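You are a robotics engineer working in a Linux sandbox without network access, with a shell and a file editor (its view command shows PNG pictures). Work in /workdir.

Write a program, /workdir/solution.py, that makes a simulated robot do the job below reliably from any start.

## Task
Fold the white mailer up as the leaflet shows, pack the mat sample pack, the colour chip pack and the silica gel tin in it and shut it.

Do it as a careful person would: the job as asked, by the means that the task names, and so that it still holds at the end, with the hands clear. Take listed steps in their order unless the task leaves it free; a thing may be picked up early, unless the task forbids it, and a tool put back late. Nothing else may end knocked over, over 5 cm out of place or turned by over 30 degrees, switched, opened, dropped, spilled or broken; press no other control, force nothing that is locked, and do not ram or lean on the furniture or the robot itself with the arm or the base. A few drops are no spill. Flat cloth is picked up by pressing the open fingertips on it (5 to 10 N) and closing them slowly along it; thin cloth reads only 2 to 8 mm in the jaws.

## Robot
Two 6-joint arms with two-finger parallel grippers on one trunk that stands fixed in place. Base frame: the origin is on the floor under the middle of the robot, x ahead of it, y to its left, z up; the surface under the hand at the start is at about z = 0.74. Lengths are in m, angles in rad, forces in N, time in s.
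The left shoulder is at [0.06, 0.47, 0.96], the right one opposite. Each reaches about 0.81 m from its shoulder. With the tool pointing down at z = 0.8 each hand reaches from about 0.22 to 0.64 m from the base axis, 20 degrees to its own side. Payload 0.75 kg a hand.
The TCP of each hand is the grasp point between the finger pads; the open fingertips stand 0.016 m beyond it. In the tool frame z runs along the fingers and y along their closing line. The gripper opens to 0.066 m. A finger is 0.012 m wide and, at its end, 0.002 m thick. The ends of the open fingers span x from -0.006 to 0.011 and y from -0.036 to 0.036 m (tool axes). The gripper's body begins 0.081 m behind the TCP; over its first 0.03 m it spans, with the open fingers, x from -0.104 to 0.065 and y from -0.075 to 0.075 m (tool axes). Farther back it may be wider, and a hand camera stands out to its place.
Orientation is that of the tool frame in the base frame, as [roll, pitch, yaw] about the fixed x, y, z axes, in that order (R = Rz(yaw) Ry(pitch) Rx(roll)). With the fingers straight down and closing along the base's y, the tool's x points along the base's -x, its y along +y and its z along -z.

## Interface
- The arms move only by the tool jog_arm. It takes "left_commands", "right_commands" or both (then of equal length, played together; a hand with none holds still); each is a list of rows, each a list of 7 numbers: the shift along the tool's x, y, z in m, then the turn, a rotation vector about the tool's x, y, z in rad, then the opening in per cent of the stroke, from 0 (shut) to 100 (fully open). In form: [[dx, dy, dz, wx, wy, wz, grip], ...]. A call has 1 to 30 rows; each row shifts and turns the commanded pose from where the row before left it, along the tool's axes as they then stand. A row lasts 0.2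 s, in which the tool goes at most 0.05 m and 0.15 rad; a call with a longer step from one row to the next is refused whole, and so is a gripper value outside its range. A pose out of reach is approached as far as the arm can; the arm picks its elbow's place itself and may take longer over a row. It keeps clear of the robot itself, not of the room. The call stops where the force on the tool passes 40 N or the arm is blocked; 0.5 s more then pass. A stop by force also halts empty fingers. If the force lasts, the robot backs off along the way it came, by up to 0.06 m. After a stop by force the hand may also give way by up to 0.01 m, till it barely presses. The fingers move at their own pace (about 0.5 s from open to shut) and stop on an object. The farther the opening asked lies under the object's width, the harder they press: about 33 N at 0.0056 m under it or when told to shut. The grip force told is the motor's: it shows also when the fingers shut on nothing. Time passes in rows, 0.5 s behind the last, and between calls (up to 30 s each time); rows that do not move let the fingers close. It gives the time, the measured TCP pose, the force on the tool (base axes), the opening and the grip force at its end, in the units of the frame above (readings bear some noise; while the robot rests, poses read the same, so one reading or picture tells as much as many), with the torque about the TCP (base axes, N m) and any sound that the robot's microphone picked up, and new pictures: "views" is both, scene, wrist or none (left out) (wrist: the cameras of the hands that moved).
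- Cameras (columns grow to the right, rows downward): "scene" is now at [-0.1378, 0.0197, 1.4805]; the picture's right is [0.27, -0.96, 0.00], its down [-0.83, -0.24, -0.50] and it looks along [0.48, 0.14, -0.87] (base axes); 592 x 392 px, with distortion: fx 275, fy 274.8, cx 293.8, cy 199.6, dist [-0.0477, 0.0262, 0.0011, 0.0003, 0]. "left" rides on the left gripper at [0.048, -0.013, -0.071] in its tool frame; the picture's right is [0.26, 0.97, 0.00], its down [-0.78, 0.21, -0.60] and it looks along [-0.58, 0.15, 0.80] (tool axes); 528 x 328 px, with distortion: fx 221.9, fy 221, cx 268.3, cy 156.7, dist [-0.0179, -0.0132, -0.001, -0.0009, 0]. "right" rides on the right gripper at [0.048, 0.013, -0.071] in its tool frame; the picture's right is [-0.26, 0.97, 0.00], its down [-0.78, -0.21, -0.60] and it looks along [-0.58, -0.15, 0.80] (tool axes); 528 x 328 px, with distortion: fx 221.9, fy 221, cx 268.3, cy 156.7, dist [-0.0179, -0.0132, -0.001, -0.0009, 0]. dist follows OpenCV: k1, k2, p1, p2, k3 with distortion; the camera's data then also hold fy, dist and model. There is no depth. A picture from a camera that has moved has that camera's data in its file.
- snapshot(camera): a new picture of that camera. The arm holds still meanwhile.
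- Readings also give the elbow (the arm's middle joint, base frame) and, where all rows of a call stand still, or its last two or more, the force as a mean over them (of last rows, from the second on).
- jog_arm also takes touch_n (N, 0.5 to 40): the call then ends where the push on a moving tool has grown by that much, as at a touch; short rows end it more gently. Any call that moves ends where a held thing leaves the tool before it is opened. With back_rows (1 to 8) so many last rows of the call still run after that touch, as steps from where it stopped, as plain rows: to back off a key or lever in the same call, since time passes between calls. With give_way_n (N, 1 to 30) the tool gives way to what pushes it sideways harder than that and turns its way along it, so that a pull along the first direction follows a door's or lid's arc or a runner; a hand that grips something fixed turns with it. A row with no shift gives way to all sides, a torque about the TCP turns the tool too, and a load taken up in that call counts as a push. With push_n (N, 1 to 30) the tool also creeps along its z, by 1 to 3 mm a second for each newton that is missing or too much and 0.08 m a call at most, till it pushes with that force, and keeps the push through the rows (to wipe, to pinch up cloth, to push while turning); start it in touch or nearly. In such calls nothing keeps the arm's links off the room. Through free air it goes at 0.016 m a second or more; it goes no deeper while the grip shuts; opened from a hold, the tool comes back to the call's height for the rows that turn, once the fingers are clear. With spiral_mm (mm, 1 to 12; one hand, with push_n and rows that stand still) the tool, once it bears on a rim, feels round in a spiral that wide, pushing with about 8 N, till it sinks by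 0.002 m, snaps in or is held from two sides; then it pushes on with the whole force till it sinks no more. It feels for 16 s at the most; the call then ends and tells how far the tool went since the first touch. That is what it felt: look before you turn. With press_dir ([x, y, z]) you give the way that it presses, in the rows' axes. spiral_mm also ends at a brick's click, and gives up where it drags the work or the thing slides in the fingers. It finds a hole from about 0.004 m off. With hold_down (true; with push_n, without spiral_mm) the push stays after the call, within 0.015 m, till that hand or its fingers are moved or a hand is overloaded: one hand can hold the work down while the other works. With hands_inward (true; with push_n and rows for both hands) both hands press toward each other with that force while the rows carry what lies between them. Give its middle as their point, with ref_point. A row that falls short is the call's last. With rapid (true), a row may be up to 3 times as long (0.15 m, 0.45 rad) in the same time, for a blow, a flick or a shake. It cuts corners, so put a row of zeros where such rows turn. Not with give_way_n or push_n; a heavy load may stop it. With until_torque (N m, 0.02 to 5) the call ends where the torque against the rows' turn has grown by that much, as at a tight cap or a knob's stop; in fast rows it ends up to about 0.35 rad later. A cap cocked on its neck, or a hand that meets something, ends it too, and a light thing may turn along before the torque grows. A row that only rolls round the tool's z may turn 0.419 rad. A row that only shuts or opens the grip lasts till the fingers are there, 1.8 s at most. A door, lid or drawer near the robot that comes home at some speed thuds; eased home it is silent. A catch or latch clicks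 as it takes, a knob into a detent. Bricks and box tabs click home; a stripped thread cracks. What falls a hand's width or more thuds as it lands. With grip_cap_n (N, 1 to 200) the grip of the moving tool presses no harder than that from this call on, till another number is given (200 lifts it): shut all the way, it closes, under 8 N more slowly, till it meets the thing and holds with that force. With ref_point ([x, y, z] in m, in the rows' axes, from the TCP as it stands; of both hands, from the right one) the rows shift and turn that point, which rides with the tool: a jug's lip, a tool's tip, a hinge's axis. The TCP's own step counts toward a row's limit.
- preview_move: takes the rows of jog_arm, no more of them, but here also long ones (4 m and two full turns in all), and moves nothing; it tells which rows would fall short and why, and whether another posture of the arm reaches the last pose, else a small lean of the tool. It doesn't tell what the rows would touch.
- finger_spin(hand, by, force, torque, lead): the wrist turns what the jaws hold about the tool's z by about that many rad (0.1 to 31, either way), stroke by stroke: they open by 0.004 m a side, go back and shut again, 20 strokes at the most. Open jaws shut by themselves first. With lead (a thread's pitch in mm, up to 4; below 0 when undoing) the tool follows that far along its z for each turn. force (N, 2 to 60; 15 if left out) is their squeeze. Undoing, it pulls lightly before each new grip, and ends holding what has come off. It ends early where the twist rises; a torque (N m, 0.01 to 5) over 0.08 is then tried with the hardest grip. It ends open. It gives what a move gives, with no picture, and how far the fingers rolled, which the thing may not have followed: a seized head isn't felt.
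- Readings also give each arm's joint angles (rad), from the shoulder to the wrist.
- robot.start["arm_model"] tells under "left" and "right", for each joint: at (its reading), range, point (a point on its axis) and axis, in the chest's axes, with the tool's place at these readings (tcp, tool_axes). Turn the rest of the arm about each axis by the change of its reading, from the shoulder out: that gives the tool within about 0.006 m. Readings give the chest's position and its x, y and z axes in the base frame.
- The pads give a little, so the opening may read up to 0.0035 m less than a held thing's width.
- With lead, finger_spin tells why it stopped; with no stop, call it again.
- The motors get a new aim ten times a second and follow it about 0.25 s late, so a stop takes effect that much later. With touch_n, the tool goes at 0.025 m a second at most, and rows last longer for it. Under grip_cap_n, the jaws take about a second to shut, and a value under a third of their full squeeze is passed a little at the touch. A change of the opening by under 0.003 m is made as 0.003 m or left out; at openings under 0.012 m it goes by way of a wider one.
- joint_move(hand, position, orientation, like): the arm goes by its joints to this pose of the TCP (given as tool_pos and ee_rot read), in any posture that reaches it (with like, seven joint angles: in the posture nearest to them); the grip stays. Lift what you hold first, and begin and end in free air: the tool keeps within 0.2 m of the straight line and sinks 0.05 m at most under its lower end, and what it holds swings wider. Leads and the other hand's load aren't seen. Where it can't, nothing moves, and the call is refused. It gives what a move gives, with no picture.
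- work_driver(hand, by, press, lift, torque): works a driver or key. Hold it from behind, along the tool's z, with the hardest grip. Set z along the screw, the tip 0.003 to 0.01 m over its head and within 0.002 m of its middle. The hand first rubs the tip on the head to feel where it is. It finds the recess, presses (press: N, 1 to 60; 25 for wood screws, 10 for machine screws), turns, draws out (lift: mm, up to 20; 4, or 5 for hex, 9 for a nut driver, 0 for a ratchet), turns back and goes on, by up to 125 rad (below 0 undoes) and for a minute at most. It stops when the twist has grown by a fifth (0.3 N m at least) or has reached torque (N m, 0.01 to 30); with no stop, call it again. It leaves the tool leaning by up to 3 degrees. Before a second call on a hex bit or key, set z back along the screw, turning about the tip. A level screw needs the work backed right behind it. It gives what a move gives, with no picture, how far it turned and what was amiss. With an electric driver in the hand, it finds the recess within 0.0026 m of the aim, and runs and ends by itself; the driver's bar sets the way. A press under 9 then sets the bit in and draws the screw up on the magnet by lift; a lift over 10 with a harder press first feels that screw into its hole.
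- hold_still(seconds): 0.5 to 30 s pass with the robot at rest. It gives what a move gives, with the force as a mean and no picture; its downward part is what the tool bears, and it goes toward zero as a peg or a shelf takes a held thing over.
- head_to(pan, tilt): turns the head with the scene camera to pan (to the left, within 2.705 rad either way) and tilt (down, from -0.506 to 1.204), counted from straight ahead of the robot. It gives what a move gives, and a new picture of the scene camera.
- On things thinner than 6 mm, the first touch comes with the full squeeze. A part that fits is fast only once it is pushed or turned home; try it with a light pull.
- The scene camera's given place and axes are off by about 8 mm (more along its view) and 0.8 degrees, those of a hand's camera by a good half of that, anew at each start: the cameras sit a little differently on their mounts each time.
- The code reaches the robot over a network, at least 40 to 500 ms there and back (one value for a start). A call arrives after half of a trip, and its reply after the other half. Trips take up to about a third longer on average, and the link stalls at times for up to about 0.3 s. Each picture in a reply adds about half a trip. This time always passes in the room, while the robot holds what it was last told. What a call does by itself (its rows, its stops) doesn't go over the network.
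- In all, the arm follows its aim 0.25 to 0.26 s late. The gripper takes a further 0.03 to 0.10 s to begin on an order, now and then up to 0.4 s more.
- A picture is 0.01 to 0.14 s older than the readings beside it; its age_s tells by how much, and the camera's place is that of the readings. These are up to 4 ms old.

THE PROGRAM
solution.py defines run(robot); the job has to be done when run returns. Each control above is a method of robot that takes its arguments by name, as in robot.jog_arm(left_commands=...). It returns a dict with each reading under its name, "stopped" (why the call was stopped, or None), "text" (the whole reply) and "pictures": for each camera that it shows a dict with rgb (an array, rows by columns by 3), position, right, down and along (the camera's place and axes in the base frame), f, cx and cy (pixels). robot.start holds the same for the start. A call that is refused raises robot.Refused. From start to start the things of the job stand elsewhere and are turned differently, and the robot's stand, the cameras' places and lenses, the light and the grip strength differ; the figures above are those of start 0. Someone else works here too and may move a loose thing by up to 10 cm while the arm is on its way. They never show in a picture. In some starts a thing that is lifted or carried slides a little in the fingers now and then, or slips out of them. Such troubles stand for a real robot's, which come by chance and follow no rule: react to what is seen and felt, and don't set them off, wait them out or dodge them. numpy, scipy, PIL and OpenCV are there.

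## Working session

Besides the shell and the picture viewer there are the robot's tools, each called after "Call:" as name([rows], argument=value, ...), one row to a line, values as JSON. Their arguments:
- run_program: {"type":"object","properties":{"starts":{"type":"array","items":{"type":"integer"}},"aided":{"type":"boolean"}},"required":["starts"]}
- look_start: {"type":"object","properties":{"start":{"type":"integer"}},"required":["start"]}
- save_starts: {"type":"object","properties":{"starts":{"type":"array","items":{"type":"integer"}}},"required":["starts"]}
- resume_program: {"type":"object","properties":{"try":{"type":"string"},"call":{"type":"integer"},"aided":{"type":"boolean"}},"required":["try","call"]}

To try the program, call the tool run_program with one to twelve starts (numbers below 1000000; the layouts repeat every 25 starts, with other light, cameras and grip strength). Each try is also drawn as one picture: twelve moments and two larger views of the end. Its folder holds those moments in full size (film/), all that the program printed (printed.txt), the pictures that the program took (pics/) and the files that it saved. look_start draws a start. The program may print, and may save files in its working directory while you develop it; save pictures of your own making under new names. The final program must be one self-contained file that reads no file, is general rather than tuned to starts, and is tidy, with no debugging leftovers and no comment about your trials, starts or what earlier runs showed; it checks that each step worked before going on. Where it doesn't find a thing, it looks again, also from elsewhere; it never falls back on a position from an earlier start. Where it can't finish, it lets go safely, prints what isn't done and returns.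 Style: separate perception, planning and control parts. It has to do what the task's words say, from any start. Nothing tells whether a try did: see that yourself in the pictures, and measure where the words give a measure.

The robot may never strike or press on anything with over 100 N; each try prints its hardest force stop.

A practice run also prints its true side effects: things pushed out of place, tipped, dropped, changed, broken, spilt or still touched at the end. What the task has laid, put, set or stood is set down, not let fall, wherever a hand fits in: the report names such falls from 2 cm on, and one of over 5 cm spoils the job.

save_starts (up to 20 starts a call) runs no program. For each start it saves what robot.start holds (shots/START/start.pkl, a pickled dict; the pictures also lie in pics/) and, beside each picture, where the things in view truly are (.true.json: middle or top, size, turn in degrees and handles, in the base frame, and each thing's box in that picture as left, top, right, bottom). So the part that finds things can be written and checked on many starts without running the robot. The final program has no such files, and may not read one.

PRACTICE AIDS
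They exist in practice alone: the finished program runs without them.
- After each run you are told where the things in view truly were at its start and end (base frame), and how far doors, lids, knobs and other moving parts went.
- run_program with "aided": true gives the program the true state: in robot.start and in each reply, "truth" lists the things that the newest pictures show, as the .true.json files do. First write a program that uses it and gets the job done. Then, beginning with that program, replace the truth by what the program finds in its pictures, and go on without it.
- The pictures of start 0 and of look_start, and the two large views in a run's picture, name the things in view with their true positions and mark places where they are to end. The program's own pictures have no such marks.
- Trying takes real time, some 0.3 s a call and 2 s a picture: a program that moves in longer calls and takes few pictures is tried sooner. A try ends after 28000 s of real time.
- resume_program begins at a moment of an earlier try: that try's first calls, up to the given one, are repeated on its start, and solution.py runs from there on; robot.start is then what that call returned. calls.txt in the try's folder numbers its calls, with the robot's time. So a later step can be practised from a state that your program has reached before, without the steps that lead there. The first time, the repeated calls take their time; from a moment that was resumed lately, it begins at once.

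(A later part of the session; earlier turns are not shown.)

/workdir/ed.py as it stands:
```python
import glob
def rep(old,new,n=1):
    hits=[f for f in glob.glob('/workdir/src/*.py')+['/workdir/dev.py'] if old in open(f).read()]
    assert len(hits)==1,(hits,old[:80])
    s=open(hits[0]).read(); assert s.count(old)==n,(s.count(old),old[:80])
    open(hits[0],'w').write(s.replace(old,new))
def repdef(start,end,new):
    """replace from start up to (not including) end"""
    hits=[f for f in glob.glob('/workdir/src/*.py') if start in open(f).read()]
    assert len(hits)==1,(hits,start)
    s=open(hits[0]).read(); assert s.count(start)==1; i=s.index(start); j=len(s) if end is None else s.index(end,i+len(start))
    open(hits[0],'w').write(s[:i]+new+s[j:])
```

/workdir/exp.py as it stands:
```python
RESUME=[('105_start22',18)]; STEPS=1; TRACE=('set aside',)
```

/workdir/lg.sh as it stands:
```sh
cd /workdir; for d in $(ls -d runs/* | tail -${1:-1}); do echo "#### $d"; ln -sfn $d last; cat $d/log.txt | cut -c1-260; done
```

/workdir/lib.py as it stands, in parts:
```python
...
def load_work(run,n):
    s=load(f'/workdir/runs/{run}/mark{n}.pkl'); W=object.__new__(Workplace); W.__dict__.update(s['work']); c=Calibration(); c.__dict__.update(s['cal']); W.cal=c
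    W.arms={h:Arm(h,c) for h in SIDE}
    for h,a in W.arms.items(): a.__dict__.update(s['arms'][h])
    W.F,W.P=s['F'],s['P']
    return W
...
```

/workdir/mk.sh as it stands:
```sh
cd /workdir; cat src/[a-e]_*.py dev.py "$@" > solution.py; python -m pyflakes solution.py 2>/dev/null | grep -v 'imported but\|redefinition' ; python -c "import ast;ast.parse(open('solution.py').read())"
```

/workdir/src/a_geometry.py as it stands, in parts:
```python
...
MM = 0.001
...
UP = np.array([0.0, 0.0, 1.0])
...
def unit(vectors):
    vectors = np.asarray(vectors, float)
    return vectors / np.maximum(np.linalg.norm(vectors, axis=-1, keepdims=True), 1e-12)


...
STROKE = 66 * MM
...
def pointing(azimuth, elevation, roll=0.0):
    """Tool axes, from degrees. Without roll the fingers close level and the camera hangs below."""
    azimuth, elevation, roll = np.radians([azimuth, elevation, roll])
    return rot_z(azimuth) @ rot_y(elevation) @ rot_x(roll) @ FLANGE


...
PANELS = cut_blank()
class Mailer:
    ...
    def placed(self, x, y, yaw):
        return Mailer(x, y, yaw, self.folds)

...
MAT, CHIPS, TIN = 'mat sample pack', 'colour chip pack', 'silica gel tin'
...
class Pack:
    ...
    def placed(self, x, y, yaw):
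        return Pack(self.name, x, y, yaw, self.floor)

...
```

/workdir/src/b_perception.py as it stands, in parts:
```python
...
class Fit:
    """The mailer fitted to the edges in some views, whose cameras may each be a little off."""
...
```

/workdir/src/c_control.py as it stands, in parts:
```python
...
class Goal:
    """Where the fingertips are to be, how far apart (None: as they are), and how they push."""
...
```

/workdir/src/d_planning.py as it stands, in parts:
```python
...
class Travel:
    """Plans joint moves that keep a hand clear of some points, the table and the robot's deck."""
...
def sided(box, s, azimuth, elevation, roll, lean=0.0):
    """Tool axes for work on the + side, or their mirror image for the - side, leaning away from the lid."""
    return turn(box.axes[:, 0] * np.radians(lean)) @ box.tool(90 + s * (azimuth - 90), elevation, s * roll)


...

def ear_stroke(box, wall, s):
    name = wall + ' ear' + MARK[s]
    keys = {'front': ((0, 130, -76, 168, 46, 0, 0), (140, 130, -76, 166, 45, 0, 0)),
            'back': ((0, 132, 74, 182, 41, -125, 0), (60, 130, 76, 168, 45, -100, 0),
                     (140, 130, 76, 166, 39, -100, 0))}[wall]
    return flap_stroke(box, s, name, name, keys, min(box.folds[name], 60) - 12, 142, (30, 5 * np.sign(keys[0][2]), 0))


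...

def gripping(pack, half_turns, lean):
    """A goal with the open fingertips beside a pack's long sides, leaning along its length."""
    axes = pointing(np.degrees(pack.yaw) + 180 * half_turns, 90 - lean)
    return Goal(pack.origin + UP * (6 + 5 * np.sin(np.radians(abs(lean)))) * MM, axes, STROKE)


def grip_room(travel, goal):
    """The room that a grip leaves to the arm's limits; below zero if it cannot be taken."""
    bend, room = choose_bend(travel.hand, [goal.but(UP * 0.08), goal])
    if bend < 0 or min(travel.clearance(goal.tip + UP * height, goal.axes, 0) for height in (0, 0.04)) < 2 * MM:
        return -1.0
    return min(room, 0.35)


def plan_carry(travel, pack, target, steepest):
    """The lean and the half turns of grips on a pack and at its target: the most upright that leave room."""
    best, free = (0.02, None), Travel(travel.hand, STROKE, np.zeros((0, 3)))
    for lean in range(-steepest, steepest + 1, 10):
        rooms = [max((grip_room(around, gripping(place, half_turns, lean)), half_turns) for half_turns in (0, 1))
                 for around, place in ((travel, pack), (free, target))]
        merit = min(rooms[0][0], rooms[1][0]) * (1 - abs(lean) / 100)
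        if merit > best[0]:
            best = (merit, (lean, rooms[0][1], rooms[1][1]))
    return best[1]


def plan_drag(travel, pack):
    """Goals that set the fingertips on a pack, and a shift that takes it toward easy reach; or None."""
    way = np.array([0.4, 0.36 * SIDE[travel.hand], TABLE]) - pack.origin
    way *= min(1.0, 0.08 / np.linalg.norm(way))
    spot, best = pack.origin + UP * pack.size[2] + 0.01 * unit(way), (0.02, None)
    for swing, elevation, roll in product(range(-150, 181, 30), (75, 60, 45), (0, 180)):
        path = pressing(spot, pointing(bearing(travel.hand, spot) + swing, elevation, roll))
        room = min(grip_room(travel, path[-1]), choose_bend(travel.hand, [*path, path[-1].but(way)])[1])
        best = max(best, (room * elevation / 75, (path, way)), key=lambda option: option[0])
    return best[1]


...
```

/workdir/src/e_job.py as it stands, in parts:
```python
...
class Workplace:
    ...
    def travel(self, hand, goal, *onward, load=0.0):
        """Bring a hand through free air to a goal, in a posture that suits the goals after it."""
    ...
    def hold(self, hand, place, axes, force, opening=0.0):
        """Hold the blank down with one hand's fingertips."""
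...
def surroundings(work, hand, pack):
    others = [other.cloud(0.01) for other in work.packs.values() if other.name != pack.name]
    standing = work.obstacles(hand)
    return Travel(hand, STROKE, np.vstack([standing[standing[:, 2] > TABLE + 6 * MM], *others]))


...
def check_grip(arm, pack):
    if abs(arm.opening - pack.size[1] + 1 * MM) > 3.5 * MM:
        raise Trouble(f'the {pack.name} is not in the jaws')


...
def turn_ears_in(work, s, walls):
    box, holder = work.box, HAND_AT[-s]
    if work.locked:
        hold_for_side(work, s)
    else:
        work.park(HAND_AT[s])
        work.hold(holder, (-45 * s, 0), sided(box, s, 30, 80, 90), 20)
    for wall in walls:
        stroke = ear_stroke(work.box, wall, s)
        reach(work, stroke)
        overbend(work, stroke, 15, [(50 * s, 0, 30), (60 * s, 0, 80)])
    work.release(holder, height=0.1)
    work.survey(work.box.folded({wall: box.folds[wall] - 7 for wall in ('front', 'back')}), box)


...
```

```bash
cd /workdir; grep -n "^PACK_SIZES" -A2 src/a_geometry.py; python - <<'E'
from ed import *
repdef('def gripping','def grip_room','''def gripping(pack, quarters, lean):
    """A goal with the open fingertips beside a pack, turned from its length by so many quarter turns."""
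    axes = pointing(np.degrees(pack.yaw) + 90 * quarters, 90 - lean)
    return Goal(pack.origin + UP * (6 + 5 * np.sin(np.radians(abs(lean)))) * MM, axes, STROKE)


''')
repdef('def plan_carry','def plan_drag','''def plan_carry(travel, pack, target, steepest):
    """The lean and the quarter turns of grips on a pack and at its target: the most upright that leave room.

    Where steep grips are allowed, a short pack may also be taken by its ends.
    """
    best, free = (0.02, None), Travel(travel.hand, STROKE, np.zeros((0, 3)))
    by_ends = steepest > 20 and pack.size[0] < STROKE - 10 * MM
    for lean, crosswise in product(range(-steepest, steepest + 1, 10), range(1 + by_ends)):
        rooms = [max((grip_room(around, gripping(place, quarters, lean)), quarters) for quarters in (crosswise, crosswise + 2))
                 for around, place in ((travel, pack), (free, target))]
        merit = min(rooms[0][0], rooms[1][0]) * (1 - abs(lean) / 100 - 0.3 * crosswise)
        if merit > best[0]:
            best = (merit, (lean, rooms[0][1], rooms[1][1]))
    return best[1]


''')
rep("    if abs(arm.opening - pack.size[1] + 1 * MM) > 3.5 * MM:","    if np.abs(arm.opening + 1 * MM - pack.size[:2]).min() > 3.5 * MM:")
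rep("pack.origin + UP * pack.size[2] + 0.01 * unit(way), (0.02, None)","pack.origin + UP * pack.size[2] + (pack.size[0] / 4 - 0.012) * unit(way), (0.02, None)")
E
cat > t6.py <<'E'
from lib import *
W=load_work('105_start22',18); p=W.packs[TIN]
for dx,dy in ((0,0),(.01,0),(.02,-.01),(.03,-.02),(.05,-.02)):
  q=p.placed(p.x+dx,p.y+dy,p.yaw)
  print(q.origin,plan_carry(surroundings(W,'left',q),q,q.placed(.49,.37,0),40))
E
python t6.py
```

```text
282:PACK_SIZES = {MAT: (130, 55, 16), CHIPS: (100, 50, 16), TIN: (65, 40, 16)}
283-
284-
[0.6 0.1 0.7] None
[0.6 0.1 0.7] None
[0.6 0.1 0.7] None
[0.6 0.1 0.7] None
[0.6 0.1 0.7] None
```

```bash
cd /workdir; sed -n '/^663/,$p' runs/105_start23/log.txt | cut -c1-220; grep "ears in" runs/105_start23/log.txt | head -2 | cut -c1-200; sed -n '/^def tally/,/^def seek_hull/p' src/b_perception.py
```

```text
663 raise left side wall 57s:  [414,-5,-87,t0] B=82 BE+=83 BE-=79 F=82 FE+=82 FE-=80 i+=16 i-=18 o-=50 w+=6 | d(4,-0,-1) FE+:-2 w+:0 707/1032
701 turn right ears in 49s:  [414,-5,-87,t0] B=81 BE+=83 BE-=79 F=80 FE+=82 FE-=79 i+=16 i-=18 o-=50 w+=6 | d(4,-1,-0) FE+:-1 w+:0 750/1068
748 turn right ears in 53s:  [414,-5,-87,t0] B=81 BE+=83 BE-=79 F=79 FE+=83 FE-=79 i+=16 i-=18 o-=50 w+=6 | d(4,-1,-0) w+:0 713/993
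795 square walls 51s:  [415,-5,-87,t0] B=87 BE+=83 BE-=83 F=87 FE+=83 FE-=83 i+=16 i-=18 o-=46 w+=6 | d(4,1,-1) w+:0 713/1056
831 lock left side wall 54s:  [414,-3,-87,t0] B=86 BE+=83 BE-=83 F=86 FE+=83 FE-=83 i+=16 i-=55 o-=51 t-=58 w+=6 | d(4,0,-0) FE+:-4 w+:0 t-:73 i-:41 638/968
882 turn right ears in 56s:  [413,2,-87,t0] B=85 BE+=83 BE-=81 F=83 FE+=83 FE-=79 i+=16 i-=55 o-=44 t-=58 w+=6 | d(5,-1,-0) FE+:-3 w+:0 FE-:84 t-:76 i-:39 669/1011
stop before turn the right ears in 930
calls 930 time 996 cpu 166
462 turn left ears in 76s:  [412,-6,-88,t0] B=77 BE+=-13 BE-=78 F=81 FE+=-12 FE-=79 i+=16 i-=16 w+=7 | d(5,0,-0) w+:0 796/966
545 turn right ears in 82s:  [412,-5,-88,t0] B=72 BE+=83 BE-=77 F=80 FE+=82 FE-=79 i+=16 i-=16 w+=6 | d(4,0,0) w+:0 775/980
def tally(views, mailer, width=2.5):
    """For each panel, how many of its edge points show, and how many should and do not."""
    shown, missing = np.zeros((2, len(PANELS)))
    for view in views:
        outline = Outline(view, mailer)
        offsets, found = seek_edges(view, outline, width)
        np.add.at(shown, WIRE.panel[outline.chosen], found * (1 - 0.6 * (offsets / width) ** 2))
        np.add.at(missing, WIRE.panel[outline.chosen], ~found & outline.sure)
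    return shown, missing


def support(views, mailer, width=2.5):
    """How well a shape agrees with the views."""
    shown, missing = tally(views, mailer, width)
    return shown.sum() - 0.6 * missing.sum()


def solve(residuals, values, sigmas, scale, rounds=3):
    """Robust least squares about zero priors. Gives the values and their information."""
    for _ in range(rounds):
        errors = residuals(values)
        slopes = np.column_stack([(residuals(values + probe) - errors) / 0.02
                                  for probe in np.diag(sigmas * 0.02)])
        weights = 1 / (1 + (errors / scale) ** 2) / max(scale, 0.8) ** 2
        information = slopes.T @ (slopes * weights[:, None]) + np.eye(len(values))
        values = values - sigmas * np.linalg.solve(information, slopes.T @ (weights * errors) + values / sigmas)
    return values, information / np.outer(sigmas, sigmas)


class Fit:
    """The mailer fitted to the edges in some views, whose cameras may each be a little off."""

    def __init__(self, views, mailer, loose=(), doubt=(5 * MM, 0.05), widths=(8, 5, 3, 2.5), fold_doubt=12.0):
        def model(values):
            folds = {name: mailer.folds[name] + change for name, change in zip(loose, values[3:])}
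            return mailer.folded(folds).placed(*(values[:3] + [mailer.x, mailer.y, mailer.yaw]))

        def nudges(values):
            return values[3 + len(loose):].reshape(-1, 6)

        def residuals(values):
            frames = model(values).frames()
            return np.concatenate([
                np.sum((view.project(WIRE.placed(frames, chosen), nudge) - targets) * normals, 1)
                for view, nudge, (chosen, targets, normals) in zip(views, nudges(values), matches)])

        sigmas = np.concatenate([[doubt[0], doubt[0], doubt[1]], [fold_doubt] * len(loose),
                                 *[np.repeat(view.doubt, 3) for view in views]])
        values = np.zeros(len(sigmas))
        for width in widths:
            matches, self.expected = [], 0
            for view, nudge in zip(views, nudges(values)):
                outline = Outline(view, model(values), nudge)
                offsets, found = seek_edges(view, outline, width)
                targets = outline.pixels + (offsets - outline.shifts)[:, None] * outline.normals
                matches.append((outline.chosen[found], targets[found], outline.normals[found]))
                self.expected += np.sum(outline.sure | found)
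            values, self.information = solve(residuals, values, sigmas, width / 4, 2)
        self.mailer, self.nudges = model(values), nudges(values)
        self.views = [view.nudged(nudge) for view, nudge in zip(views, self.nudges)]
        self.agreeing = int(np.sum(np.abs(residuals(values)) < 1.2))
        self.share = self.agreeing / max(self.expected, 100)


FOLD_RANGES = {'lid': (-70, 92), 'front ear': (-40, 115), 'back ear': (-40, 115),
               'front': (0, 100), 'back': (0, 100), 'outer': (0, 95)}


def scanned(views, mailer, name):
    """The mailer with one crease at the fold that agrees best with the views."""
    low, high = FOLD_RANGES.get(name.rstrip('+-'), (0, 115))
    expected, step = mailer.folds[name], 3.0 if name in ('back', 'lid') else 5.0
    folds = np.r_[np.arange(expected, low - step, -step), np.arange(expected + step, high + step, step)]
    merits = [support(views, mailer.folded({name: fold}), 3.5) - 5 * min(abs(fold - expected) / 15, 1) for fold in folds]
    return mailer.folded({name: folds[np.argmax(merits)]})


def track(views, shapes, fixed):
    """The fit of the mailer that is known to be near one of these shapes. The fixed creases are not doubted."""
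    worked = [name for name in shapes[0].folds if np.ptp([shape.folds[name] for shape in shapes]) > 6]
    fit = max((Fit(views, shape, worked, (12 * MM, 0.08), (18, 10, 6, 4), 4.0) for shape in shapes),
              key=lambda option: support(option.views, option.mailer, 3.5))
    for _ in range(2):
        mailer, (shown, missing) = fit.mailer, tally(fit.views, fit.mailer)
        doubted = [name for name, good, bad in zip(PANELS, shown, missing) if name not in ('base', *fixed)
                   and (name in worked or bad > 5 + good)]
        for name in doubted:
            mailer = scanned(fit.views, mailer, name)
        loose = [name for name, fold in mailer.folds.items() if name not in fixed and (abs(fold) > 3 or name in worked)]
        unchanged = all(abs(mailer.folds[name] - fit.mailer.folds[name]) < 8 for name in doubted)
        fit, worked = Fit(views, mailer, loose, widths=(6, 4, 3, 2.5), fold_doubt=5.0), []
        if unchanged:
            break
    return fit


# ------------------------------------------------------- fitting packs and fingers to their edges

def seek_hull(view, corners, image, width, least, nudge=None, wanted=lambda i, j: True):
```

```bash
cd /workdir; python - <<'E'
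from ed import *
repdef('def gripping','def grip_room','''def gripping(pack, half_turns, lean):
    """A goal with the open fingertips beside a pack's long sides, leaning along its length."""
    axes = pointing(np.degrees(pack.yaw) + 180 * half_turns, 90 - lean)
    return Goal(pack.origin + UP * (6 + 5 * np.sin(np.radians(abs(lean)))) * MM, axes, STROKE)


''')
repdef('def plan_carry','def plan_drag','''def plan_carry(travel, pack, target, steepest):
    """The lean and the half turns of grips on a pack and at its target: the most upright that leave room."""
    best, free = (0.02, None), Travel(travel.hand, STROKE, np.zeros((0, 3)))
    for lean in range(-steepest, steepest + 1, 10):
        rooms = [max((grip_room(around, gripping(place, half_turns, lean)), half_turns) for half_turns in (0, 1))
                 for around, place in ((travel, pack), (free, target))]
        merit = min(rooms[0][0], rooms[1][0]) * (1 - abs(lean) / 100)
        if merit > best[0]:
            best = (merit, (lean, rooms[0][1], rooms[1][1]))
    return best[1]


''')
rep("    if np.abs(arm.opening + 1 * MM - pack.size[:2]).min() > 3.5 * MM:","    if abs(arm.opening - pack.size[1] + 1 * MM) > 3.5 * MM:")
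rep("    spot, best = pack.origin + UP * pack.size[2] + (pack.size[0] / 4 - 0.012) * unit(way), (0.02, None)",
"""    ahead = 0.5 / np.max(np.abs(unit(way) @ pack.axes) / pack.size)     # pressed near its leading edge, it would tip
    spot, best = pack.origin + UP * pack.size[2] + min(ahead - 0.028, 0.01) * unit(way), (0.02, None)""")
rep('''    fit = max((Fit(views, shape, worked''','''    tucked_ears = [name for name in PANELS if ' ear' in name and min(shape.folds[name] for shape in shapes) > 68]
    fit = max((Fit(views, shape, worked''')
rep("if name not in ('base', *fixed)\n                   and (name in worked or bad > 5 + good)]","\n                   if name not in ('base', *fixed, *tucked_ears) and (name in worked or bad > 5 + good)]")
E
sed -i 's/in zip(PANELS, shown, missing) $/in zip(PANELS, shown, missing)/' src/b_perception.py
echo "RESUME=[('105_start12',456),('105_start22',18)]; STEPS=1; TRACE=('ears in','set aside'); SPLIT=('overbend',); BOTH=False; PEEK='scene'; ONLY=('front','back')" > exp.py; sh mk.sh exp.py
```

```text
(no output)
```

Call:
resume_program(try="105_start12", call=456, aided=true)

```text
start 12: the program ran to its end; ended at 1035 s after 85 calls; force stops 1, the hardest at 40 N; side effects: none; picture: runs/107_start12/film.png
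truly, at the start (base frame, m): white mailer middle [0.364, -0.024, 0.741], turned -20.0 degrees; mat sample pack middle [0.386, -0.34, 0.748], turned -8.0 degrees; white mailer inside top [0.365, -0.021, 0.743], turned -20.0 degrees; colour chip pack middle [0.227, 0.161, 0.748], turned 173.0 degrees; silica gel tin middle [0.252, 0.241, 0.748], turned -155.0 degrees; white mailer left lid wing middle [0.317, 0.168, 0.741], turned to 0.0 degrees (shut 90.0, open 0.0); white mailer left back ear middle [0.28, 0.093, 0.741], turned to 0.0 degrees (shut 90.0, open 0.0); white mailer lid middle [0.42, 0.13, 0.741], turned to -0.0 degrees (shut 90.0, open 0.0); white mailer back wall middle [0.392, 0.054, 0.741], turned to -0.0 degrees (shut 90.0, open 0.0); white mailer left front ear middle [0.225, -0.061, 0.741], turned to -0.0 degrees (shut 90.0, open 0.0); white mailer front wall middle [0.335, -0.102, 0.741], turned to 0.0 degrees (shut 90.0, open 0.0); white mailer tuck flap middle [0.446, 0.203, 0.741], turned to -0.0 degrees (shut 90.0, open 0.0); white mailer left outer wall middle [0.242, 0.02, 0.741], turned to -0.0 degrees (shut 90.0, open 0.0); white mailer left wall top middle [0.21, 0.031, 0.741], turned to 0.0 degrees (shut 90.0, open 0.0); white mailer left inner wall middle [0.179, 0.042, 0.741], turned to 0.0 degrees (shut 90.0, open 0.0); white mailer right front ear middle [0.447, -0.141, 0.741], turned to -0.0 degrees (shut 90.0, open 0.0)
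truly, at the end (base frame, m): white mailer middle [0.429, -0.006, 0.741], turned -101.0 degrees; mat sample pack middle [0.386, -0.34, 0.748], turned -8.0 degrees; white mailer inside top [0.433, -0.006, 0.743], turned -101.0 degrees; colour chip pack middle [0.336, 0.371, 0.748], turned 1.0 degrees; silica gel tin middle [0.485, 0.372, 0.748], turned -179.0 degrees; white mailer right front ear middle [0.341, -0.108, 0.767], turned to -9.9 degrees (shut 90.0, open 0.0); white mailer left front ear middle [0.393, 0.122, 0.77], turned to 6.9 degrees (shut 90.0, open 0.0); white mailer front wall middle [0.368, 0.007, 0.77], turned to 69.3 degrees (shut 90.0, open 0.0); white mailer right lid wing middle [0.468, -0.124, 0.853], turned to 6.4 degrees (shut 90.0, open 0.0); white mailer right outer wall middle [0.404, -0.132, 0.742], turned to 0.0 degrees (shut 90.0, open 0.0); white mailer right wall top middle [0.398, -0.165, 0.742], turned to 0.2 degrees (shut 90.0, open 0.0); white mailer right inner wall middle [0.392, -0.197, 0.75], turned to 15.8 degrees (shut 90.0, open 0.0); white mailer tuck flap middle [0.498, -0.019, 0.93], turned to -0.0 degrees (shut 90.0, open 0.0); white mailer lid middle [0.491, -0.018, 0.853], turned to 0.5 degrees (shut 90.0, open 0.0); white mailer right back ear middle [0.467, -0.132, 0.77], turned to -14.3 degrees (shut 90.0, open 0.0); white mailer left lid wing middle [0.512, 0.089, 0.853], turned to 0.8 degrees (shut 90.0, open 0.0)
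truly, parts that move: white mailer left lid wing turns from 90 (shut) to 0 (open) degrees: 0 at the start, 0 to 1.4 on the way, 0.8 at the end; white mailer left back ear turns from 90 (shut) to 0 (open) degrees: 0 at the start, -29.9 to 0.6 on the way, -14.3 at the end; white mailer lid turns from 90 (shut) to 0 (open) degrees: -0 at the start, -0.5 to 13.1 on the way, 0.5 at the end; white mailer back wall turns from 90 (shut) to 0 (open) degrees: -0 at the start, -0.4 to 148.6 on the way, 84.4 at the end; white mailer left front ear turns from 90 (shut) to 0 (open) degrees: -0 at the start, -22.9 to 25.1 on the way, 6.9 at the end; white mailer front wall turns from 90 (shut) to 0 (open) degrees: 0 at the start, 0 to 144.6 on the way, 69.3 at the end; white mailer tuck flap turns from 90 (shut) to 0 (open) degrees: -0 at the start, -0 to -0 on the way, -0 at the end; white mailer left outer wall turns from 90 (shut) to 0 (open) degrees: -0 at the start, -0.2 to 2.1 on the way, 0.1 at the end
```

Call:
resume_program(try="105_start22", call=18, aided=true)

```text
start 22: the program ran to its end; ended at 52 s after 11 calls; force stops 0; side effects: none; picture: runs/108_start22/film.png
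truly, at the start (base frame, m): white mailer middle [0.365, -0.135, 0.741], turned -84.0 degrees; mat sample pack middle [0.478, -0.423, 0.748], turned -179.0 degrees; white mailer inside top [0.369, -0.135, 0.743], turned -84.0 degrees; colour chip pack middle [0.449, 0.233, 0.748], turned -52.0 degrees; silica gel tin middle [0.603, 0.112, 0.748], turned -112.0 degrees; white mailer right outer wall middle [0.379, -0.263, 0.741], turned to -0.0 degrees (shut 90.0, open 0.0); white mailer right wall top middle [0.383, -0.297, 0.741], turned to 0.0 degrees (shut 90.0, open 0.0); white mailer right front ear middle [0.297, -0.261, 0.741], turned to -0.0 degrees (shut 90.0, open 0.0); white mailer right back ear middle [0.459, -0.244, 0.741], turned to 0.0 degrees (shut 90.0, open 0.0); white mailer right inner wall middle [0.387, -0.33, 0.741], turned to 0.0 degrees (shut 90.0, open 0.0); white mailer front wall middle [0.283, -0.144, 0.741], turned to -0.0 degrees (shut 90.0, open 0.0); white mailer back wall middle [0.448, -0.126, 0.741], turned to -0.0 degrees (shut 90.0, open 0.0); white mailer left inner wall middle [0.344, 0.06, 0.741], turned to 0.0 degrees (shut 90.0, open 0.0); white mailer left wall top middle [0.348, 0.027, 0.741], turned to 0.0 degrees (shut 90.0, open 0.0); white mailer left front ear middle [0.272, -0.027, 0.741], turned to -0.0 degrees (shut 90.0, open 0.0); white mailer left outer wall middle [0.352, -0.007, 0.741], turned to -0.0 degrees (shut 90.0, open 0.0)
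truly, at the end (base frame, m): white mailer middle [0.365, -0.135, 0.741], turned -84.0 degrees; mat sample pack middle [0.478, -0.423, 0.748], turned -179.0 degrees; white mailer inside top [0.369, -0.135, 0.743], turned -84.0 degrees; colour chip pack middle [0.449, 0.233, 0.748], turned -52.0 degrees; silica gel tin middle [0.552, 0.173, 0.748], turned -112.0 degrees; white mailer left lid wing middle [0.517, -0.009, 0.741], turned to 0.0 degrees (shut 90.0, open 0.0); white mailer left back ear middle [0.434, -0.009, 0.741], turned to 0.0 degrees (shut 90.0, open 0.0); white mailer left inner wall middle [0.344, 0.06, 0.741], turned to 0.0 degrees (shut 90.0, open 0.0); white mailer left wall top middle [0.348, 0.027, 0.741], turned to 0.0 degrees (shut 90.0, open 0.0); white mailer left outer wall middle [0.352, -0.007, 0.741], turned to -0.0 degrees (shut 90.0, open 0.0); white mailer right inner wall middle [0.387, -0.33, 0.741], turned to 0.0 degrees (shut 90.0, open 0.0); white mailer right wall top middle [0.383, -0.297, 0.741], turned to 0.0 degrees (shut 90.0, open 0.0); white mailer right front ear middle [0.297, -0.261, 0.741], turned to -0.0 degrees (shut 90.0, open 0.0); white mailer tuck flap middle [0.606, -0.109, 0.741], turned to -0.0 degrees (shut 90.0, open 0.0); white mailer lid middle [0.529, -0.117, 0.741], turned to -0.0 degrees (shut 90.0, open 0.0); white mailer right outer wall middle [0.379, -0.263, 0.741], turned to -0.0 degrees (shut 90.0, open 0.0)
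truly, parts that move: white mailer right outer wall turns from 90 (shut) to 0 (open) degrees: -0 at the start, -0 to -0 on the way, -0 at the end; white mailer right wall top turns from 90 (shut) to 0 (open) degrees: 0 at the start, 0 to 0 on the way, 0 at the end; white mailer right front ear turns from 90 (shut) to 0 (open) degrees: -0 at the start, -0 to -0 on the way, -0 at the end; white mailer right back ear turns from 90 (shut) to 0 (open) degrees: 0 at the start, 0 to 0 on the way, 0 at the end; white mailer right inner wall turns from 90 (shut) to 0 (open) degrees: 0 at the start, 0 to 0 on the way, 0 at the end; white mailer front wall turns from 90 (shut) to 0 (open) degrees: -0 at the start, -0 to -0 on the way, -0 at the end; white mailer back wall turns from 90 (shut) to 0 (open) degrees: -0 at the start, -0 to -0 on the way, -0 at the end; white mailer left inner wall turns from 90 (shut) to 0 (open) degrees: 0 at the start, 0 to 0 on the way, 0 at the end
```

```bash
cd /workdir; sh lg.sh 2 | sed 's/ o0.0 g[0-9.]*//; s/ BE+[=~]-*[0-9]*//; s/ FE+[=~]-*[0-9]*//'
```

```text
#### runs/107_start12
    - 469 [-121  -84   23] l e[0 1 0] F[-1 -1 1] [410,5,-89,t0] B=88 BE-~-14 F=86 FE-=-10
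    - 470 [-125  -79   23] l e[-2 2 -1] F[-1 -2 3] [410,5,-89,t0] B=88 BE-~-14 F=86 FE-=-10
    - 471 [-128  -74   23] l e[-1 3 0] F[-1 -3 2] [410,5,-89,t0] B=88 BE-~-14 F=86 FE-=-6
    - 472 [-130  -68   24] l e[0 2 0] F[0 -4 2] [410,5,-89,t0] B=88 BE-~-14 F=87
    - 473 [-131  -62   24] l e[0 3 0] F[-1 -3 2] [410,5,-89,t0] B=88 BE-=-14 F=90 FE-=6
    - 474 [-131  -57   25] l e[0 1 -1] F[-1 -3 2] [410,5,-89,t0] B=88 BE-=-14 F=90 FE-=10
    - 475 [-131  -51   25] l e[0 0 -2] F[-2 -4 1] [410,5,-89,t0] B=88 BE-=-14 F=93 FE-=14
    - 476 [-130  -46   26] l e[0 1 -2] F[-1 -4 0] [410,5,-89,t0] B=88 BE-=-14 F=95 FE-=19
    - 477 [-128  -41   26] l e[0 -1 -2] F[-5 -5 3] [411,4,-89,t0] B=88 BE-=-14 F=96 FE-=24
    - 478 [-126  -37   26] l e[0 -1 -2] F[-4 -5 3] [413,4,-90,t0] B=88 BE-=-14 F=96 FE-=25
    - 479 [-124  -33   27] l e[-1 -2 -3] F[-5 -6 3] [414,3,-91,t0] B=87 BE-=-14 F=96 FE-=25
    - 480 [-121  -30   27] l e[-2 -1 -3] F[-6 -6 2] [417,2,-93,t0] B=87 BE-=-14 F=96 FE-=25
   MOVED 481 white  [410.   4. 741. -89.   0.] -> [418.   1. 741. -94.   0.]
    - 481 [-118  -27   27] l e[-3 -2 -3] F[-6 -6 2] [418,1,-94,t0] B=87 BE-=-14 F=96 FE-=25
    - 482 [-114  -24   27] l e[-2 -2 -3] F[-5 -5 2] [420,0,-95,t0] B=86 BE-=-14 F=96 FE-=25
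    - 483 [-110  -22   27] l e[-1 -4 -3] F[-5 -6 1] [421,0,-96,t0] B=86 BE-=-14 F=96 FE-=25
    - 484 [-106  -21   28] l e[-3 -3 -3] F[-6 -6 2] [423,-1,-97,t0] B=86 BE-=-14 F=96 FE-=25
    - 485 [-102  -19   28] l e[1 -4 -1] F[-3 -4 3] [425,-2,-98,t0] B=86 BE-=-14 F=97 FE-=12
    - 486 [-98 -19  28] l e[-3 -3 -4] F[-6 -6 3] [425,-2,-98,t0] B=86 BE-=-14 F=99 FE-=12
   MOVED 487 white  [418.   1. 741. -94.   0.] -> [426.  -3. 741. -99.   0.]
    - 487 [-94 -19  28] l e[-6 -1 -5] F[-10 -6  3] [426,-3,-99,t0] B=86 BE-=-14 F=100 FE-=12
    - 488 [-90 -19  28] l e[-10  3 -6] F[-11 -7  3] [428,-5,-100,t0] B=85 BE-=-14 F=100 FE-=12
    - 489 [-85 -20  28] l e[-13  6 -6] F[-12 -6  3] [429,-6,-101,t0] B=85 BE-=-14 F=100 FE-=12
    - 490 [-81 -21  27] l e[1 -3 -3] F[-2 -3 2] [430,-6,-101,t0] B=84 BE-=-14 F=93 FE-=12
    - 491 [-77 -23  27] l e[2 -2 -1] F[-2 -3 2] [430,-6,-101,t0] B=84 BE-~-14 F=92 FE-=12
    - 492 [-75 -24  27] l e[2 -2 -1] F[-3 -3 2] [430,-6,-101,t0] B=84 BE-~-14 F=91 FE-=12
    - 493 [-72 -26  27] l e[2 -3 0] F[-3 -3 1] [430,-6,-101,t0] B=84 BE-~-14 F=90 FE-=12
    - 502 [-115   95   22] l e[0 1 0] F[-3 -4 2] [430,-6,-101,t0] B=84 BE-=-14 F=86 FE-=12
    - 503 [-122   88   22] l e[1 1 -1] F[2 4 -3] [430,-6,-101,t0] B=84 BE-=-14 F=86 FE-=12
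    - 504 [-127   81   23] l e[2 0 -2] F[2 5 -4] [430,-6,-101,t0] B=84 BE-=-14 F=86 FE-=12
    - 505 [-130   73   23] l e[2 -1 -2] F[1 3 -3] [430,-6,-101,t0] B=84 BE-=-14 F=86 FE-=12
    - 506 [-132   66   23] l e[1 -1 -2] F[2 5 -3] [430,-6,-101,t0] B=84 BE-=-14 F=86 FE-=12
    - 507 [-133   61   23] l e[2 -1 -2] F[1 5 -4] [430,-6,-101,t0] B=84 BE-=-14 F=86 FE-=12
    - 508 [-133   56   23] l e[2 -1 -1] F[1 4 -3] [430,-6,-101,t0] B=84 BE-=-14 F=86 FE-=12
    - 509 [-133   50   24] l e[2 -2 -1] F[1 4 -4] [430,-6,-101,t0] B=84 BE-=-14 F=86 FE-=12
    - 510 [-131   45   24] l e[2 -2 -1] F[1 4 -3] [430,-6,-101,t0] B=84 BE-=-14 F=86 FE-=12
    - 511 [-129   39   24] l e[2 -2 -2] F[2 4 -4] [430,-6,-101,t0] B=84 BE-=-14 F=86 FE-=12
    - 512 [-127   35   25] l e[3 -2 -1] F[1 4 -4] [430,-6,-101,t0] B=84 BE-=-14 F=86 FE-=12
    - 513 [-124   31   25] l e[3 -2 -2] F[1 3 -3] [430,-6,-101,t0] B=84 BE-=-14 F=86 FE-=12
    - 514 [-121   28   25] l e[3 -2 -1] F[2 3 -4] [430,-6,-101,t0] B=84 BE-=-14 F=86 FE-=12
    - 515 [-117   25   25] l e[1 0 -1] F[0 4 -4] [430,-6,-101,t0] B=84 BE-=-14 F=84 FE-=11
    - 516 [-113   22   25] l e[1 1 -1] F[1 3 -1] [430,-6,-101,t0] B=84 BE-=-14 F=81 FE-=8
    - 517 [-109   20   26] l e[0 2 0] F[0 2 -1] [430,-6,-101,t0] B=84 BE-=-14 F=80 FE-=7
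    - 518 [-105   19   26] l e[0 3 1] F[0 1 2] [430,-6,-101,t0] B=84 BE-=-14 F=77 FE-=5
    - 519 [-100   18   26] l e[-2 2 0] F[-3 -1 2] [430,-6,-101,t0] B=84 BE-=-14 F=74 FE-=3
    - 520 [-95  17  26] l e[-2 3 1] F[-3 -3 3] [430,-6,-101,t0] B=84 BE-=-14 F=72 FE-=3
    - 521 [-91  18  26] l e[-4 4 0] F[-3 -2 3] [430,-6,-101,t0] B=84 BE-=-14 F=72 FE-=3
    - 522 [-88  18  26] l e[-4 4 -1] F[-2 -2 2] [430,-6,-101,t0] B=84 BE-=-14 F=71
    - 523 [-84  19  26] l e[-2 3 0] F[-1 -2 2] [430,-6,-101,t0] B=84 BE-=-14 F=70
    - 524 [-81  20  26] l e[-1 3 1] F[-2 -2 3] [430,-6,-101,t0] B=84 BE-=-14 F=70
    - 525 [-77  22  25] l e[-2 3 1] F[-2 -2 3] [430,-6,-101,t0] B=84 BE-=-14 F=70 FE-=4
    - 526 [-74  24  25] l e[-2 3 0] F[-2 -2 3] [430,-6,-101,t0] B=84 BE-=-14 F=70 FE-=5
    - 527 [-71  26  25] l e[-1 3 2] F[-2 -2 3] [430,-6,-101,t0] B=84 BE-=-14 F=70 FE-=7
456 turn left ears in 78s:  [429,-6,-101,t0] B=84 BE-=-14 F=69 FE-=7 i+=16 i-=16 w+=6 | d(4,-2,-1)  885/1142
stop before slide the mailer to its place 541
calls 541 time 78 cpu 10
#### runs/108_start22
18 set aside silica gel tin 6s: true[ 552  173  748 -112    0]
stop before find the silica gel tin 29
calls 29 time 6 cpu 2
```

```bash
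cd /workdir; python - <<'E'
from ed import *
rep("keys = {'front': ((0, 130, -76, 168, 46, 0, 0), (140, 130, -76, 166, 45, 0, 0)),","keys = {'front': ((-10, 130, -65, 168, 44, 0, 0), (55, 130, -79, 167, 45, 0, 0), (140, 130, -79, 166, 45, 0, 0)),")
rep("work.hold(holder, (-45 * s, 0), sided(box, s, 30, 80, 90), 20)","work.hold(holder, (-45 * s, 0), sided(box, s, 30, 80, 90), 23)")
E
python - <<'E'
from lib import *
print(PANELS['front ear+'].outline.round().tolist(), PANELS['front ear+'].pivot)
E
echo "RESUME=[('105_start12',456)]; STEPS=1; TRACE=('ears in',); SPLIT=('overbend',); BOTH=False; PEEK='scene'; ONLY=('front',)" > exp.py; sh mk.sh exp.py
```

```text
[[95.0, -111.0], [118.0, -110.0], [143.0, -96.0], [143.0, -58.0], [140.0, -56.0], [95.0, -54.0]] [94.7  0.   1.5]
```

Call:
resume_program(try="105_start12", call=456, aided=true)

```text
start 12: the program ran to its end; ended at 1033 s after 83 calls; force stops 0; side effects: none; picture: runs/109_start12/film.png
truly, at the start (base frame, m): white mailer middle [0.364, -0.024, 0.741], turned -20.0 degrees; mat sample pack middle [0.386, -0.34, 0.748], turned -8.0 degrees; white mailer inside top [0.365, -0.021, 0.743], turned -20.0 degrees; colour chip pack middle [0.227, 0.161, 0.748], turned 173.0 degrees; silica gel tin middle [0.252, 0.241, 0.748], turned -155.0 degrees; white mailer left lid wing middle [0.317, 0.168, 0.741], turned to 0.0 degrees (shut 90.0, open 0.0); white mailer left back ear middle [0.28, 0.093, 0.741], turned to 0.0 degrees (shut 90.0, open 0.0); white mailer lid middle [0.42, 0.13, 0.741], turned to -0.0 degrees (shut 90.0, open 0.0); white mailer back wall middle [0.392, 0.054, 0.741], turned to -0.0 degrees (shut 90.0, open 0.0); white mailer left front ear middle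 [0.225, -0.061, 0.741], turned to -0.0 degrees (shut 90.0, open 0.0); white mailer front wall middle [0.335, -0.102, 0.741], turned to 0.0 degrees (shut 90.0, open 0.0); white mailer tuck flap middle [0.446, 0.203, 0.741], turned to -0.0 degrees (shut 90.0, open 0.0); white mailer left outer wall middle [0.242, 0.02, 0.741], turned to -0.0 degrees (shut 90.0, open 0.0); white mailer left wall top middle [0.21, 0.031, 0.741], turned to 0.0 degrees (shut 90.0, open 0.0); white mailer left inner wall middle [0.179, 0.042, 0.741], turned to 0.0 degrees (shut 90.0, open 0.0); white mailer right front ear middle [0.447, -0.141, 0.741], turned to -0.0 degrees (shut 90.0, open 0.0)
truly, at the end (base frame, m): white mailer middle [0.411, 0.003, 0.741], turned -90.0 degrees; mat sample pack middle [0.386, -0.34, 0.748], turned -8.0 degrees; white mailer inside top [0.415, 0.003, 0.743], turned -90.0 degrees; colour chip pack middle [0.336, 0.371, 0.748], turned 1.0 degrees; silica gel tin middle [0.485, 0.372, 0.748], turned -179.0 degrees; white mailer right front ear middle [0.35, -0.115, 0.769], turned to -9.9 degrees (shut 90.0, open 0.0); white mailer left front ear middle [0.374, 0.101, 0.774], turned to 81.7 degrees (shut 90.0, open 0.0); white mailer front wall middle [0.352, 0.003, 0.771], turned to 78.7 degrees (shut 90.0, open 0.0); white mailer right lid wing middle [0.486, -0.106, 0.851], turned to 6.4 degrees (shut 90.0, open 0.0); white mailer left lid wing middle [0.487, 0.113, 0.851], turned to 0.8 degrees (shut 90.0, open 0.0); white mailer right outer wall middle [0.412, -0.126, 0.742], turned to 0.0 degrees (shut 90.0, open 0.0); white mailer left back ear middle [0.447, 0.101, 0.775], turned to 82.6 degrees (shut 90.0, open 0.0); white mailer left outer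 wall middle [0.41, 0.132, 0.741], turned to 0.0 degrees (shut 90.0, open 0.0); white mailer right wall top middle [0.412, -0.16, 0.742], turned to 0.2 degrees (shut 90.0, open 0.0); white mailer left wall top middle [0.41, 0.166, 0.742], turned to 1.0 degrees (shut 90.0, open 0.0); white mailer right inner wall middle [0.412, -0.192, 0.75], turned to 15.8 degrees (shut 90.0, open 0.0)
truly, parts that move: white mailer left lid wing turns from 90 (shut) to 0 (open) degrees: 0 at the start, 0 to 0.9 on the way, 0.8 at the end; white mailer left back ear turns from 90 (shut) to 0 (open) degrees: 0 at the start, -14.5 to 138.7 on the way, 82.6 at the end; white mailer lid turns from 90 (shut) to 0 (open) degrees: -0 at the start, -0 to 0.5 on the way, 0.5 at the end; white mailer back wall turns from 90 (shut) to 0 (open) degrees: -0 at the start, -0 to 88.3 on the way, 77.1 at the end; white mailer left front ear turns from 90 (shut) to 0 (open) degrees: -0 at the start, -10 to 137.1 on the way, 81.7 at the end; white mailer front wall turns from 90 (shut) to 0 (open) degrees: 0 at the start, 0 to 94.3 on the way, 78.7 at the end; white mailer tuck flap turns from 90 (shut) to 0 (open) degrees: -0 at the start, -0 to -0 on the way, -0 at the end; white mailer left outer wall turns from 90 (shut) to 0 (open) degrees: -0 at the start, -0 to -0 on the way, 0 at the end
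```

```bash
cd /workdir; sh lg.sh 1 | sed 's/ o0.0 g[0-9.]*//; s/ BE+[=~]-*[0-9]*//; s/ FE+[=~]-*[0-9]*//' | awk 'NR<16 || (NR<28 && NR%3==0) || !/^    -/'
```

```text
#### runs/109_start12
    - 468 [-119  -87   11] l e[0 0 0] F[-2 -1 2] [410,5,-89,t0] F=86 FE-=-10
    - 469 [-124  -82   12] l e[0 -1 -1] F[-1 -1 1] [410,5,-89,t0] F=86 FE-=-10
    - 470 [-127  -76   13] l e[-2 0 -1] F[-1 -2 1] [410,5,-89,t0] F=86 FE-=-8
    - 471 [-130  -69   15] l e[-1 0 -1] F[0 0 -3] [410,5,-89,t0] F=86
    - 472 [-131  -63   17] l e[-1 0 -1] F[0 -1 -3] [410,5,-89,t0] F=87 FE-=7
    - 473 [-132  -57   18] l e[-2 0 -1] F[1 -1 -2] [410,4,-89,t0] F=89 FE-=11
    - 474 [-131  -51   20] l e[-1 0 -1] F[-1 -3 -3] [410,4,-89,t0] F=92 FE-=15
    - 475 [-130  -45   22] l e[0 0 0] F[-2 -4 -1] [410,4,-89,t0] F=94 FE-=20
    - 476 [-128  -40   24] l e[0 -2 -1] F[-2 -4 -1] [410,4,-89,t0] F=94 FE-=26
    - 477 [-126  -37   26] l e[1 -2 -1] F[-2 -3 0] [410,4,-89,t0] F=94 FE-=35
    - 478 [-124  -33   28] l e[-1 -3 -2] F[-5 -6 1] [411,4,-89,t0] F=94 FE-=38
    - 479 [-121  -30   29] l e[-1 -2 -1] F[-4 -4 2] [411,4,-90,t0] F=94 FE-=47
    - 480 [-118  -27   30] l e[-1 0 -1] F[-2 -3 1] [411,4,-90,t0] F=93 FE-=57
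    - 481 [-114  -24   30] l e[-1 0 0] F[-2 -3 1] [411,4,-90,t0] F=93 FE-=66
    - 484 [-102  -20   31] l e[-2 -1 0] F[-3 -2 2] [411,4,-90,t0] F=88 FE-=88
    - 487 [-90 -19  31] l e[-1 0 0] F[-3 -2 2] [411,4,-90,t0] F=81 FE-=108
    - 490 [-77 -23  30] l e[0 -1 0] F[-3 -1 2] [411,4,-90,t0] F=80 FE-=129
    - 500 [-115   95   22] l e[0 0 2] F[-3 -3 1] [411,3,-90,t0] F=79 FE-~82
456 turn left ears in 82s:  [411,3,-90,t0] B=77 BE-=83 F=79 FE-=82 i+=16 i-=16 w+=6 | d(4,-2,-0) w+:2 807/961
stop before turn the right ears in 539
calls 539 time 82 cpu 7
```

```bash
cd /workdir; python - <<'E'
from ed import *
rep("keys = {'front': ((-10, 130, -65, 168, 44, 0, 0), (55, 130, -79, 167, 45, 0, 0), (140, 130, -79, 166, 45, 0, 0)),","keys = {'front': ((0, 132, -65, 164, 44, 0, 0), (45, 132, -67, 166, 45, 0, 0), (100, 130, -76, 166, 45, 0, 0)),")
rep('''def ear_stroke(box, wall, s):
''','''def ear_stroke(box, wall, s):
    """Turn an ear in. The front one is pushed low down, or its wall would lean in and jam it on the side flap."""
''')
E
sh mk.sh exp.py
```

```text
(no output)
```

Call:
resume_program(try="105_start12", call=456, aided=true)

```text
start 12: the program ran to its end; ended at 1036 s after 86 calls; force stops 0; side effects: none; picture: runs/110_start12/film.png
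truly, at the start (base frame, m): white mailer middle [0.364, -0.024, 0.741], turned -20.0 degrees; mat sample pack middle [0.386, -0.34, 0.748], turned -8.0 degrees; white mailer inside top [0.365, -0.021, 0.743], turned -20.0 degrees; colour chip pack middle [0.227, 0.161, 0.748], turned 173.0 degrees; silica gel tin middle [0.252, 0.241, 0.748], turned -155.0 degrees; white mailer left lid wing middle [0.317, 0.168, 0.741], turned to 0.0 degrees (shut 90.0, open 0.0); white mailer left back ear middle [0.28, 0.093, 0.741], turned to 0.0 degrees (shut 90.0, open 0.0); white mailer lid middle [0.42, 0.13, 0.741], turned to -0.0 degrees (shut 90.0, open 0.0); white mailer back wall middle [0.392, 0.054, 0.741], turned to -0.0 degrees (shut 90.0, open 0.0); white mailer left front ear middle [0.225, -0.061, 0.741], turned to -0.0 degrees (shut 90.0, open 0.0); white mailer front wall middle [0.335, -0.102, 0.741], turned to 0.0 degrees (shut 90.0, open 0.0); white mailer tuck flap middle [0.446, 0.203, 0.741], turned to -0.0 degrees (shut 90.0, open 0.0); white mailer left outer wall middle [0.242, 0.02, 0.741], turned to -0.0 degrees (shut 90.0, open 0.0); white mailer left wall top middle [0.21, 0.031, 0.741], turned to 0.0 degrees (shut 90.0, open 0.0); white mailer left inner wall middle [0.179, 0.042, 0.741], turned to 0.0 degrees (shut 90.0, open 0.0); white mailer right front ear middle [0.447, -0.141, 0.741], turned to -0.0 degrees (shut 90.0, open 0.0)
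truly, at the end (base frame, m): white mailer middle [0.409, 0.003, 0.741], turned -89.0 degrees; mat sample pack middle [0.386, -0.34, 0.748], turned -8.0 degrees; white mailer inside top [0.413, 0.003, 0.743], turned -89.0 degrees; colour chip pack middle [0.336, 0.371, 0.748], turned 1.0 degrees; silica gel tin middle [0.485, 0.372, 0.748], turned -179.0 degrees; white mailer right front ear middle [0.349, -0.116, 0.769], turned to -9.9 degrees (shut 90.0, open 0.0); white mailer left front ear middle [0.372, 0.101, 0.774], turned to 79.8 degrees (shut 90.0, open 0.0); white mailer front wall middle [0.351, 0.002, 0.771], turned to 79.3 degrees (shut 90.0, open 0.0); white mailer right lid wing middle [0.488, -0.105, 0.851], turned to 6.4 degrees (shut 90.0, open 0.0); white mailer left lid wing middle [0.487, 0.114, 0.85], turned to 0.8 degrees (shut 90.0, open 0.0); white mailer left back ear middle [0.445, 0.101, 0.775], turned to 84.5 degrees (shut 90.0, open 0.0); white mailer right outer wall middle [0.411, -0.126, 0.742], turned to 0.0 degrees (shut 90.0, open 0.0); white mailer left outer wall middle [0.407, 0.132, 0.742], turned to 0.0 degrees (shut 90.0, open 0.0); white mailer right wall top middle [0.412, -0.16, 0.742], turned to 0.2 degrees (shut 90.0, open 0.0); white mailer left wall top middle [0.406, 0.166, 0.742], turned to 1.1 degrees (shut 90.0, open 0.0); white mailer left inner wall middle [0.406, 0.198, 0.75], turned to 16.1 degrees (shut 90.0, open 0.0)
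truly, parts that move: white mailer left lid wing turns from 90 (shut) to 0 (open) degrees: 0 at the start, 0 to 0.9 on the way, 0.8 at the end; white mailer left back ear turns from 90 (shut) to 0 (open) degrees: 0 at the start, -14.5 to 141.9 on the way, 84.5 at the end; white mailer lid turns from 90 (shut) to 0 (open) degrees: -0 at the start, -0 to 0.5 on the way, 0.5 at the end; white mailer back wall turns from 90 (shut) to 0 (open) degrees: -0 at the start, -0 to 88.3 on the way, 75.7 at the end; white mailer left front ear turns from 90 (shut) to 0 (open) degrees: -0 at the start, -10 to 134.2 on the way, 79.8 at the end; white mailer front wall turns from 90 (shut) to 0 (open) degrees: 0 at the start, 0 to 88.3 on the way, 79.3 at the end; white mailer tuck flap turns from 90 (shut) to 0 (open) degrees: -0 at the start, -0 to -0 on the way, -0 at the end; white mailer left outer wall turns from 90 (shut) to 0 (open) degrees: -0 at the start, -0 to -0 on the way, 0 at the end
```

```bash
cd /workdir; sh lg.sh 1 | sed 's/ o0.0 g[0-9.]*//; s/ BE+[=~]-*[0-9]*//; s/ FE+[=~]-*[0-9]*//' | awk 'NR<16 || (NR<26 && NR%3==0) || !/^    -/'; grep -A4 "bend tuck" runs/105_start7/log.txt | cut -c1-200; grep "lid" runs/105_start20/log.txt | tail -6 | cut -c1-200
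```

```text
#### runs/110_start12
    - 469 [-122  -86   11] l e[1 1 0] F[-2 -2 1] [409,3,-89,t0] F=86 FE-=-10
    - 470 [-126  -80   12] l e[0 0 0] F[-2 -2 2] [409,3,-89,t0] F=86 FE-=-10
    - 471 [-129  -74   12] l e[0 1 0] F[-1 -2 2] [409,3,-89,t0] F=86 FE-=-4
    - 472 [-132  -68   13] l e[0 2 -1] F[-2 -3 2] [409,3,-89,t0] F=86 FE-=4
    - 473 [-133  -61   14] l e[-1 2 -2] F[-1 -3 2] [409,3,-89,t0] F=87 FE-=10
    - 474 [-133  -55   14] l e[0 1 -1] F[-2 -4 2] [409,3,-89,t0] F=87 FE-=17
    - 475 [-133  -49   15] l e[1 0 -1] F[-2 -3 1] [409,3,-89,t0] F=88 FE-=22
    - 476 [-131  -44   16] l e[1 -1 -2] F[-1 -4 1] [409,3,-89,t0] F=88 FE-=28
    - 477 [-130  -39   17] l e[1 -1 -1] F[-3 -4 1] [409,3,-89,t0] F=88 FE-=35
    - 478 [-128  -35   17] l e[1 0 0] F[-3 -4 2] [409,3,-89,t0] F=88 FE-=44
    - 479 [-125  -31   18] l e[0 0 -1] F[-2 -3 1] [409,3,-89,t0] F=88 FE-=50
    - 480 [-122  -28   19] l e[0 2 -1] F[-3 -3 2] [409,3,-89,t0] F=88 FE-=58
    - 481 [-118  -25   21] l e[-1 0 -1] F[-3 -3 2] [409,3,-89,t0] F=88 FE-=63
    - 482 [-114  -23   22] l e[-1 0 -1] F[-3 -3 2] [409,3,-89,t0] F=88 FE-=70
    - 485 [-102  -19   26] l e[0 1 0] F[-4 -2 2] [409,3,-89,t0] F=87 FE-=90
    - 488 [-90 -19  28] l e[0 -1 0] F[-3 -2 2] [409,3,-89,t0] F=82 FE-=109
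    - 491 [-77 -23  27] l e[1 -1 -1] F[-4 -1 2] [409,3,-89,t0] F=80 FE-=127
456 turn left ears in 86s:  [409,3,-89,t0] B=76 BE-=84 F=79 FE-=80 i+=16 i-=16 w+=6 | d(4,-3,-0) w+:2 805/973
stop before turn the right ears in 542
calls 542 time 86 cpu 9
1132 bend tuck flap 39s:  [420,1,-89,t0] B=91 F=90 lid=40 tuck=53 w+=88 w-=88 | d(-3,-4,-1) i-:93 611/883
   ! 1189 stopped in row 2 (right hand): the held thing left the tool; the commanded pose is now the measured one
   MOVED 1190 white  [420.  -2. 742. -90.   0.] -> [431.  -1. 741. -87.   0.]
   MOVED 1191 white  [431.  -1. 741. -87.   0.] -> [439.   0. 741. -87.   0.]
1160 shut lid 55s:  [439,1,-90,t0] B=91 F=90 lid=57 tuck=60 w+=88 w-=88 | d(-1,-5,-1) i-:93 405/584
1190 shut lid 55s:  [435,-11,-90,t0] B=91 F=89 lid=90 tuck=90 w+=89 w-=89 | d(-7,2,-0) i+:93 423/692
1241 press lid home 20s:  [435,-12,-90,t0] B=91 F=89 lid=91 tuck=88 w+=89 w-=89 | d(-7,4,-0) lid:85 i+:93 251/437
1254 press lid home 18s:  [435,-12,-90,t0] B=91 F=89 lid=92 tuck=88 w+=89 w-=89 | d(-7,3,-0) lid:85 i+:93 261/433
1268 press lid home 19s:  [435,-11,-90,t0] B=91 F=89 lid=92 tuck=88 w+=89 w-=89 | d(-6,3,-0) lid:85 i+:93 257/432
1282 press lid home 21s:  [435,-11,-90,t0] B=91 F=89 lid=92 tuck=88 w+=89 w-=89 | d(-6,3,-0) lid:85 i+:93 259/435
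stop before press the lid home 1294
```

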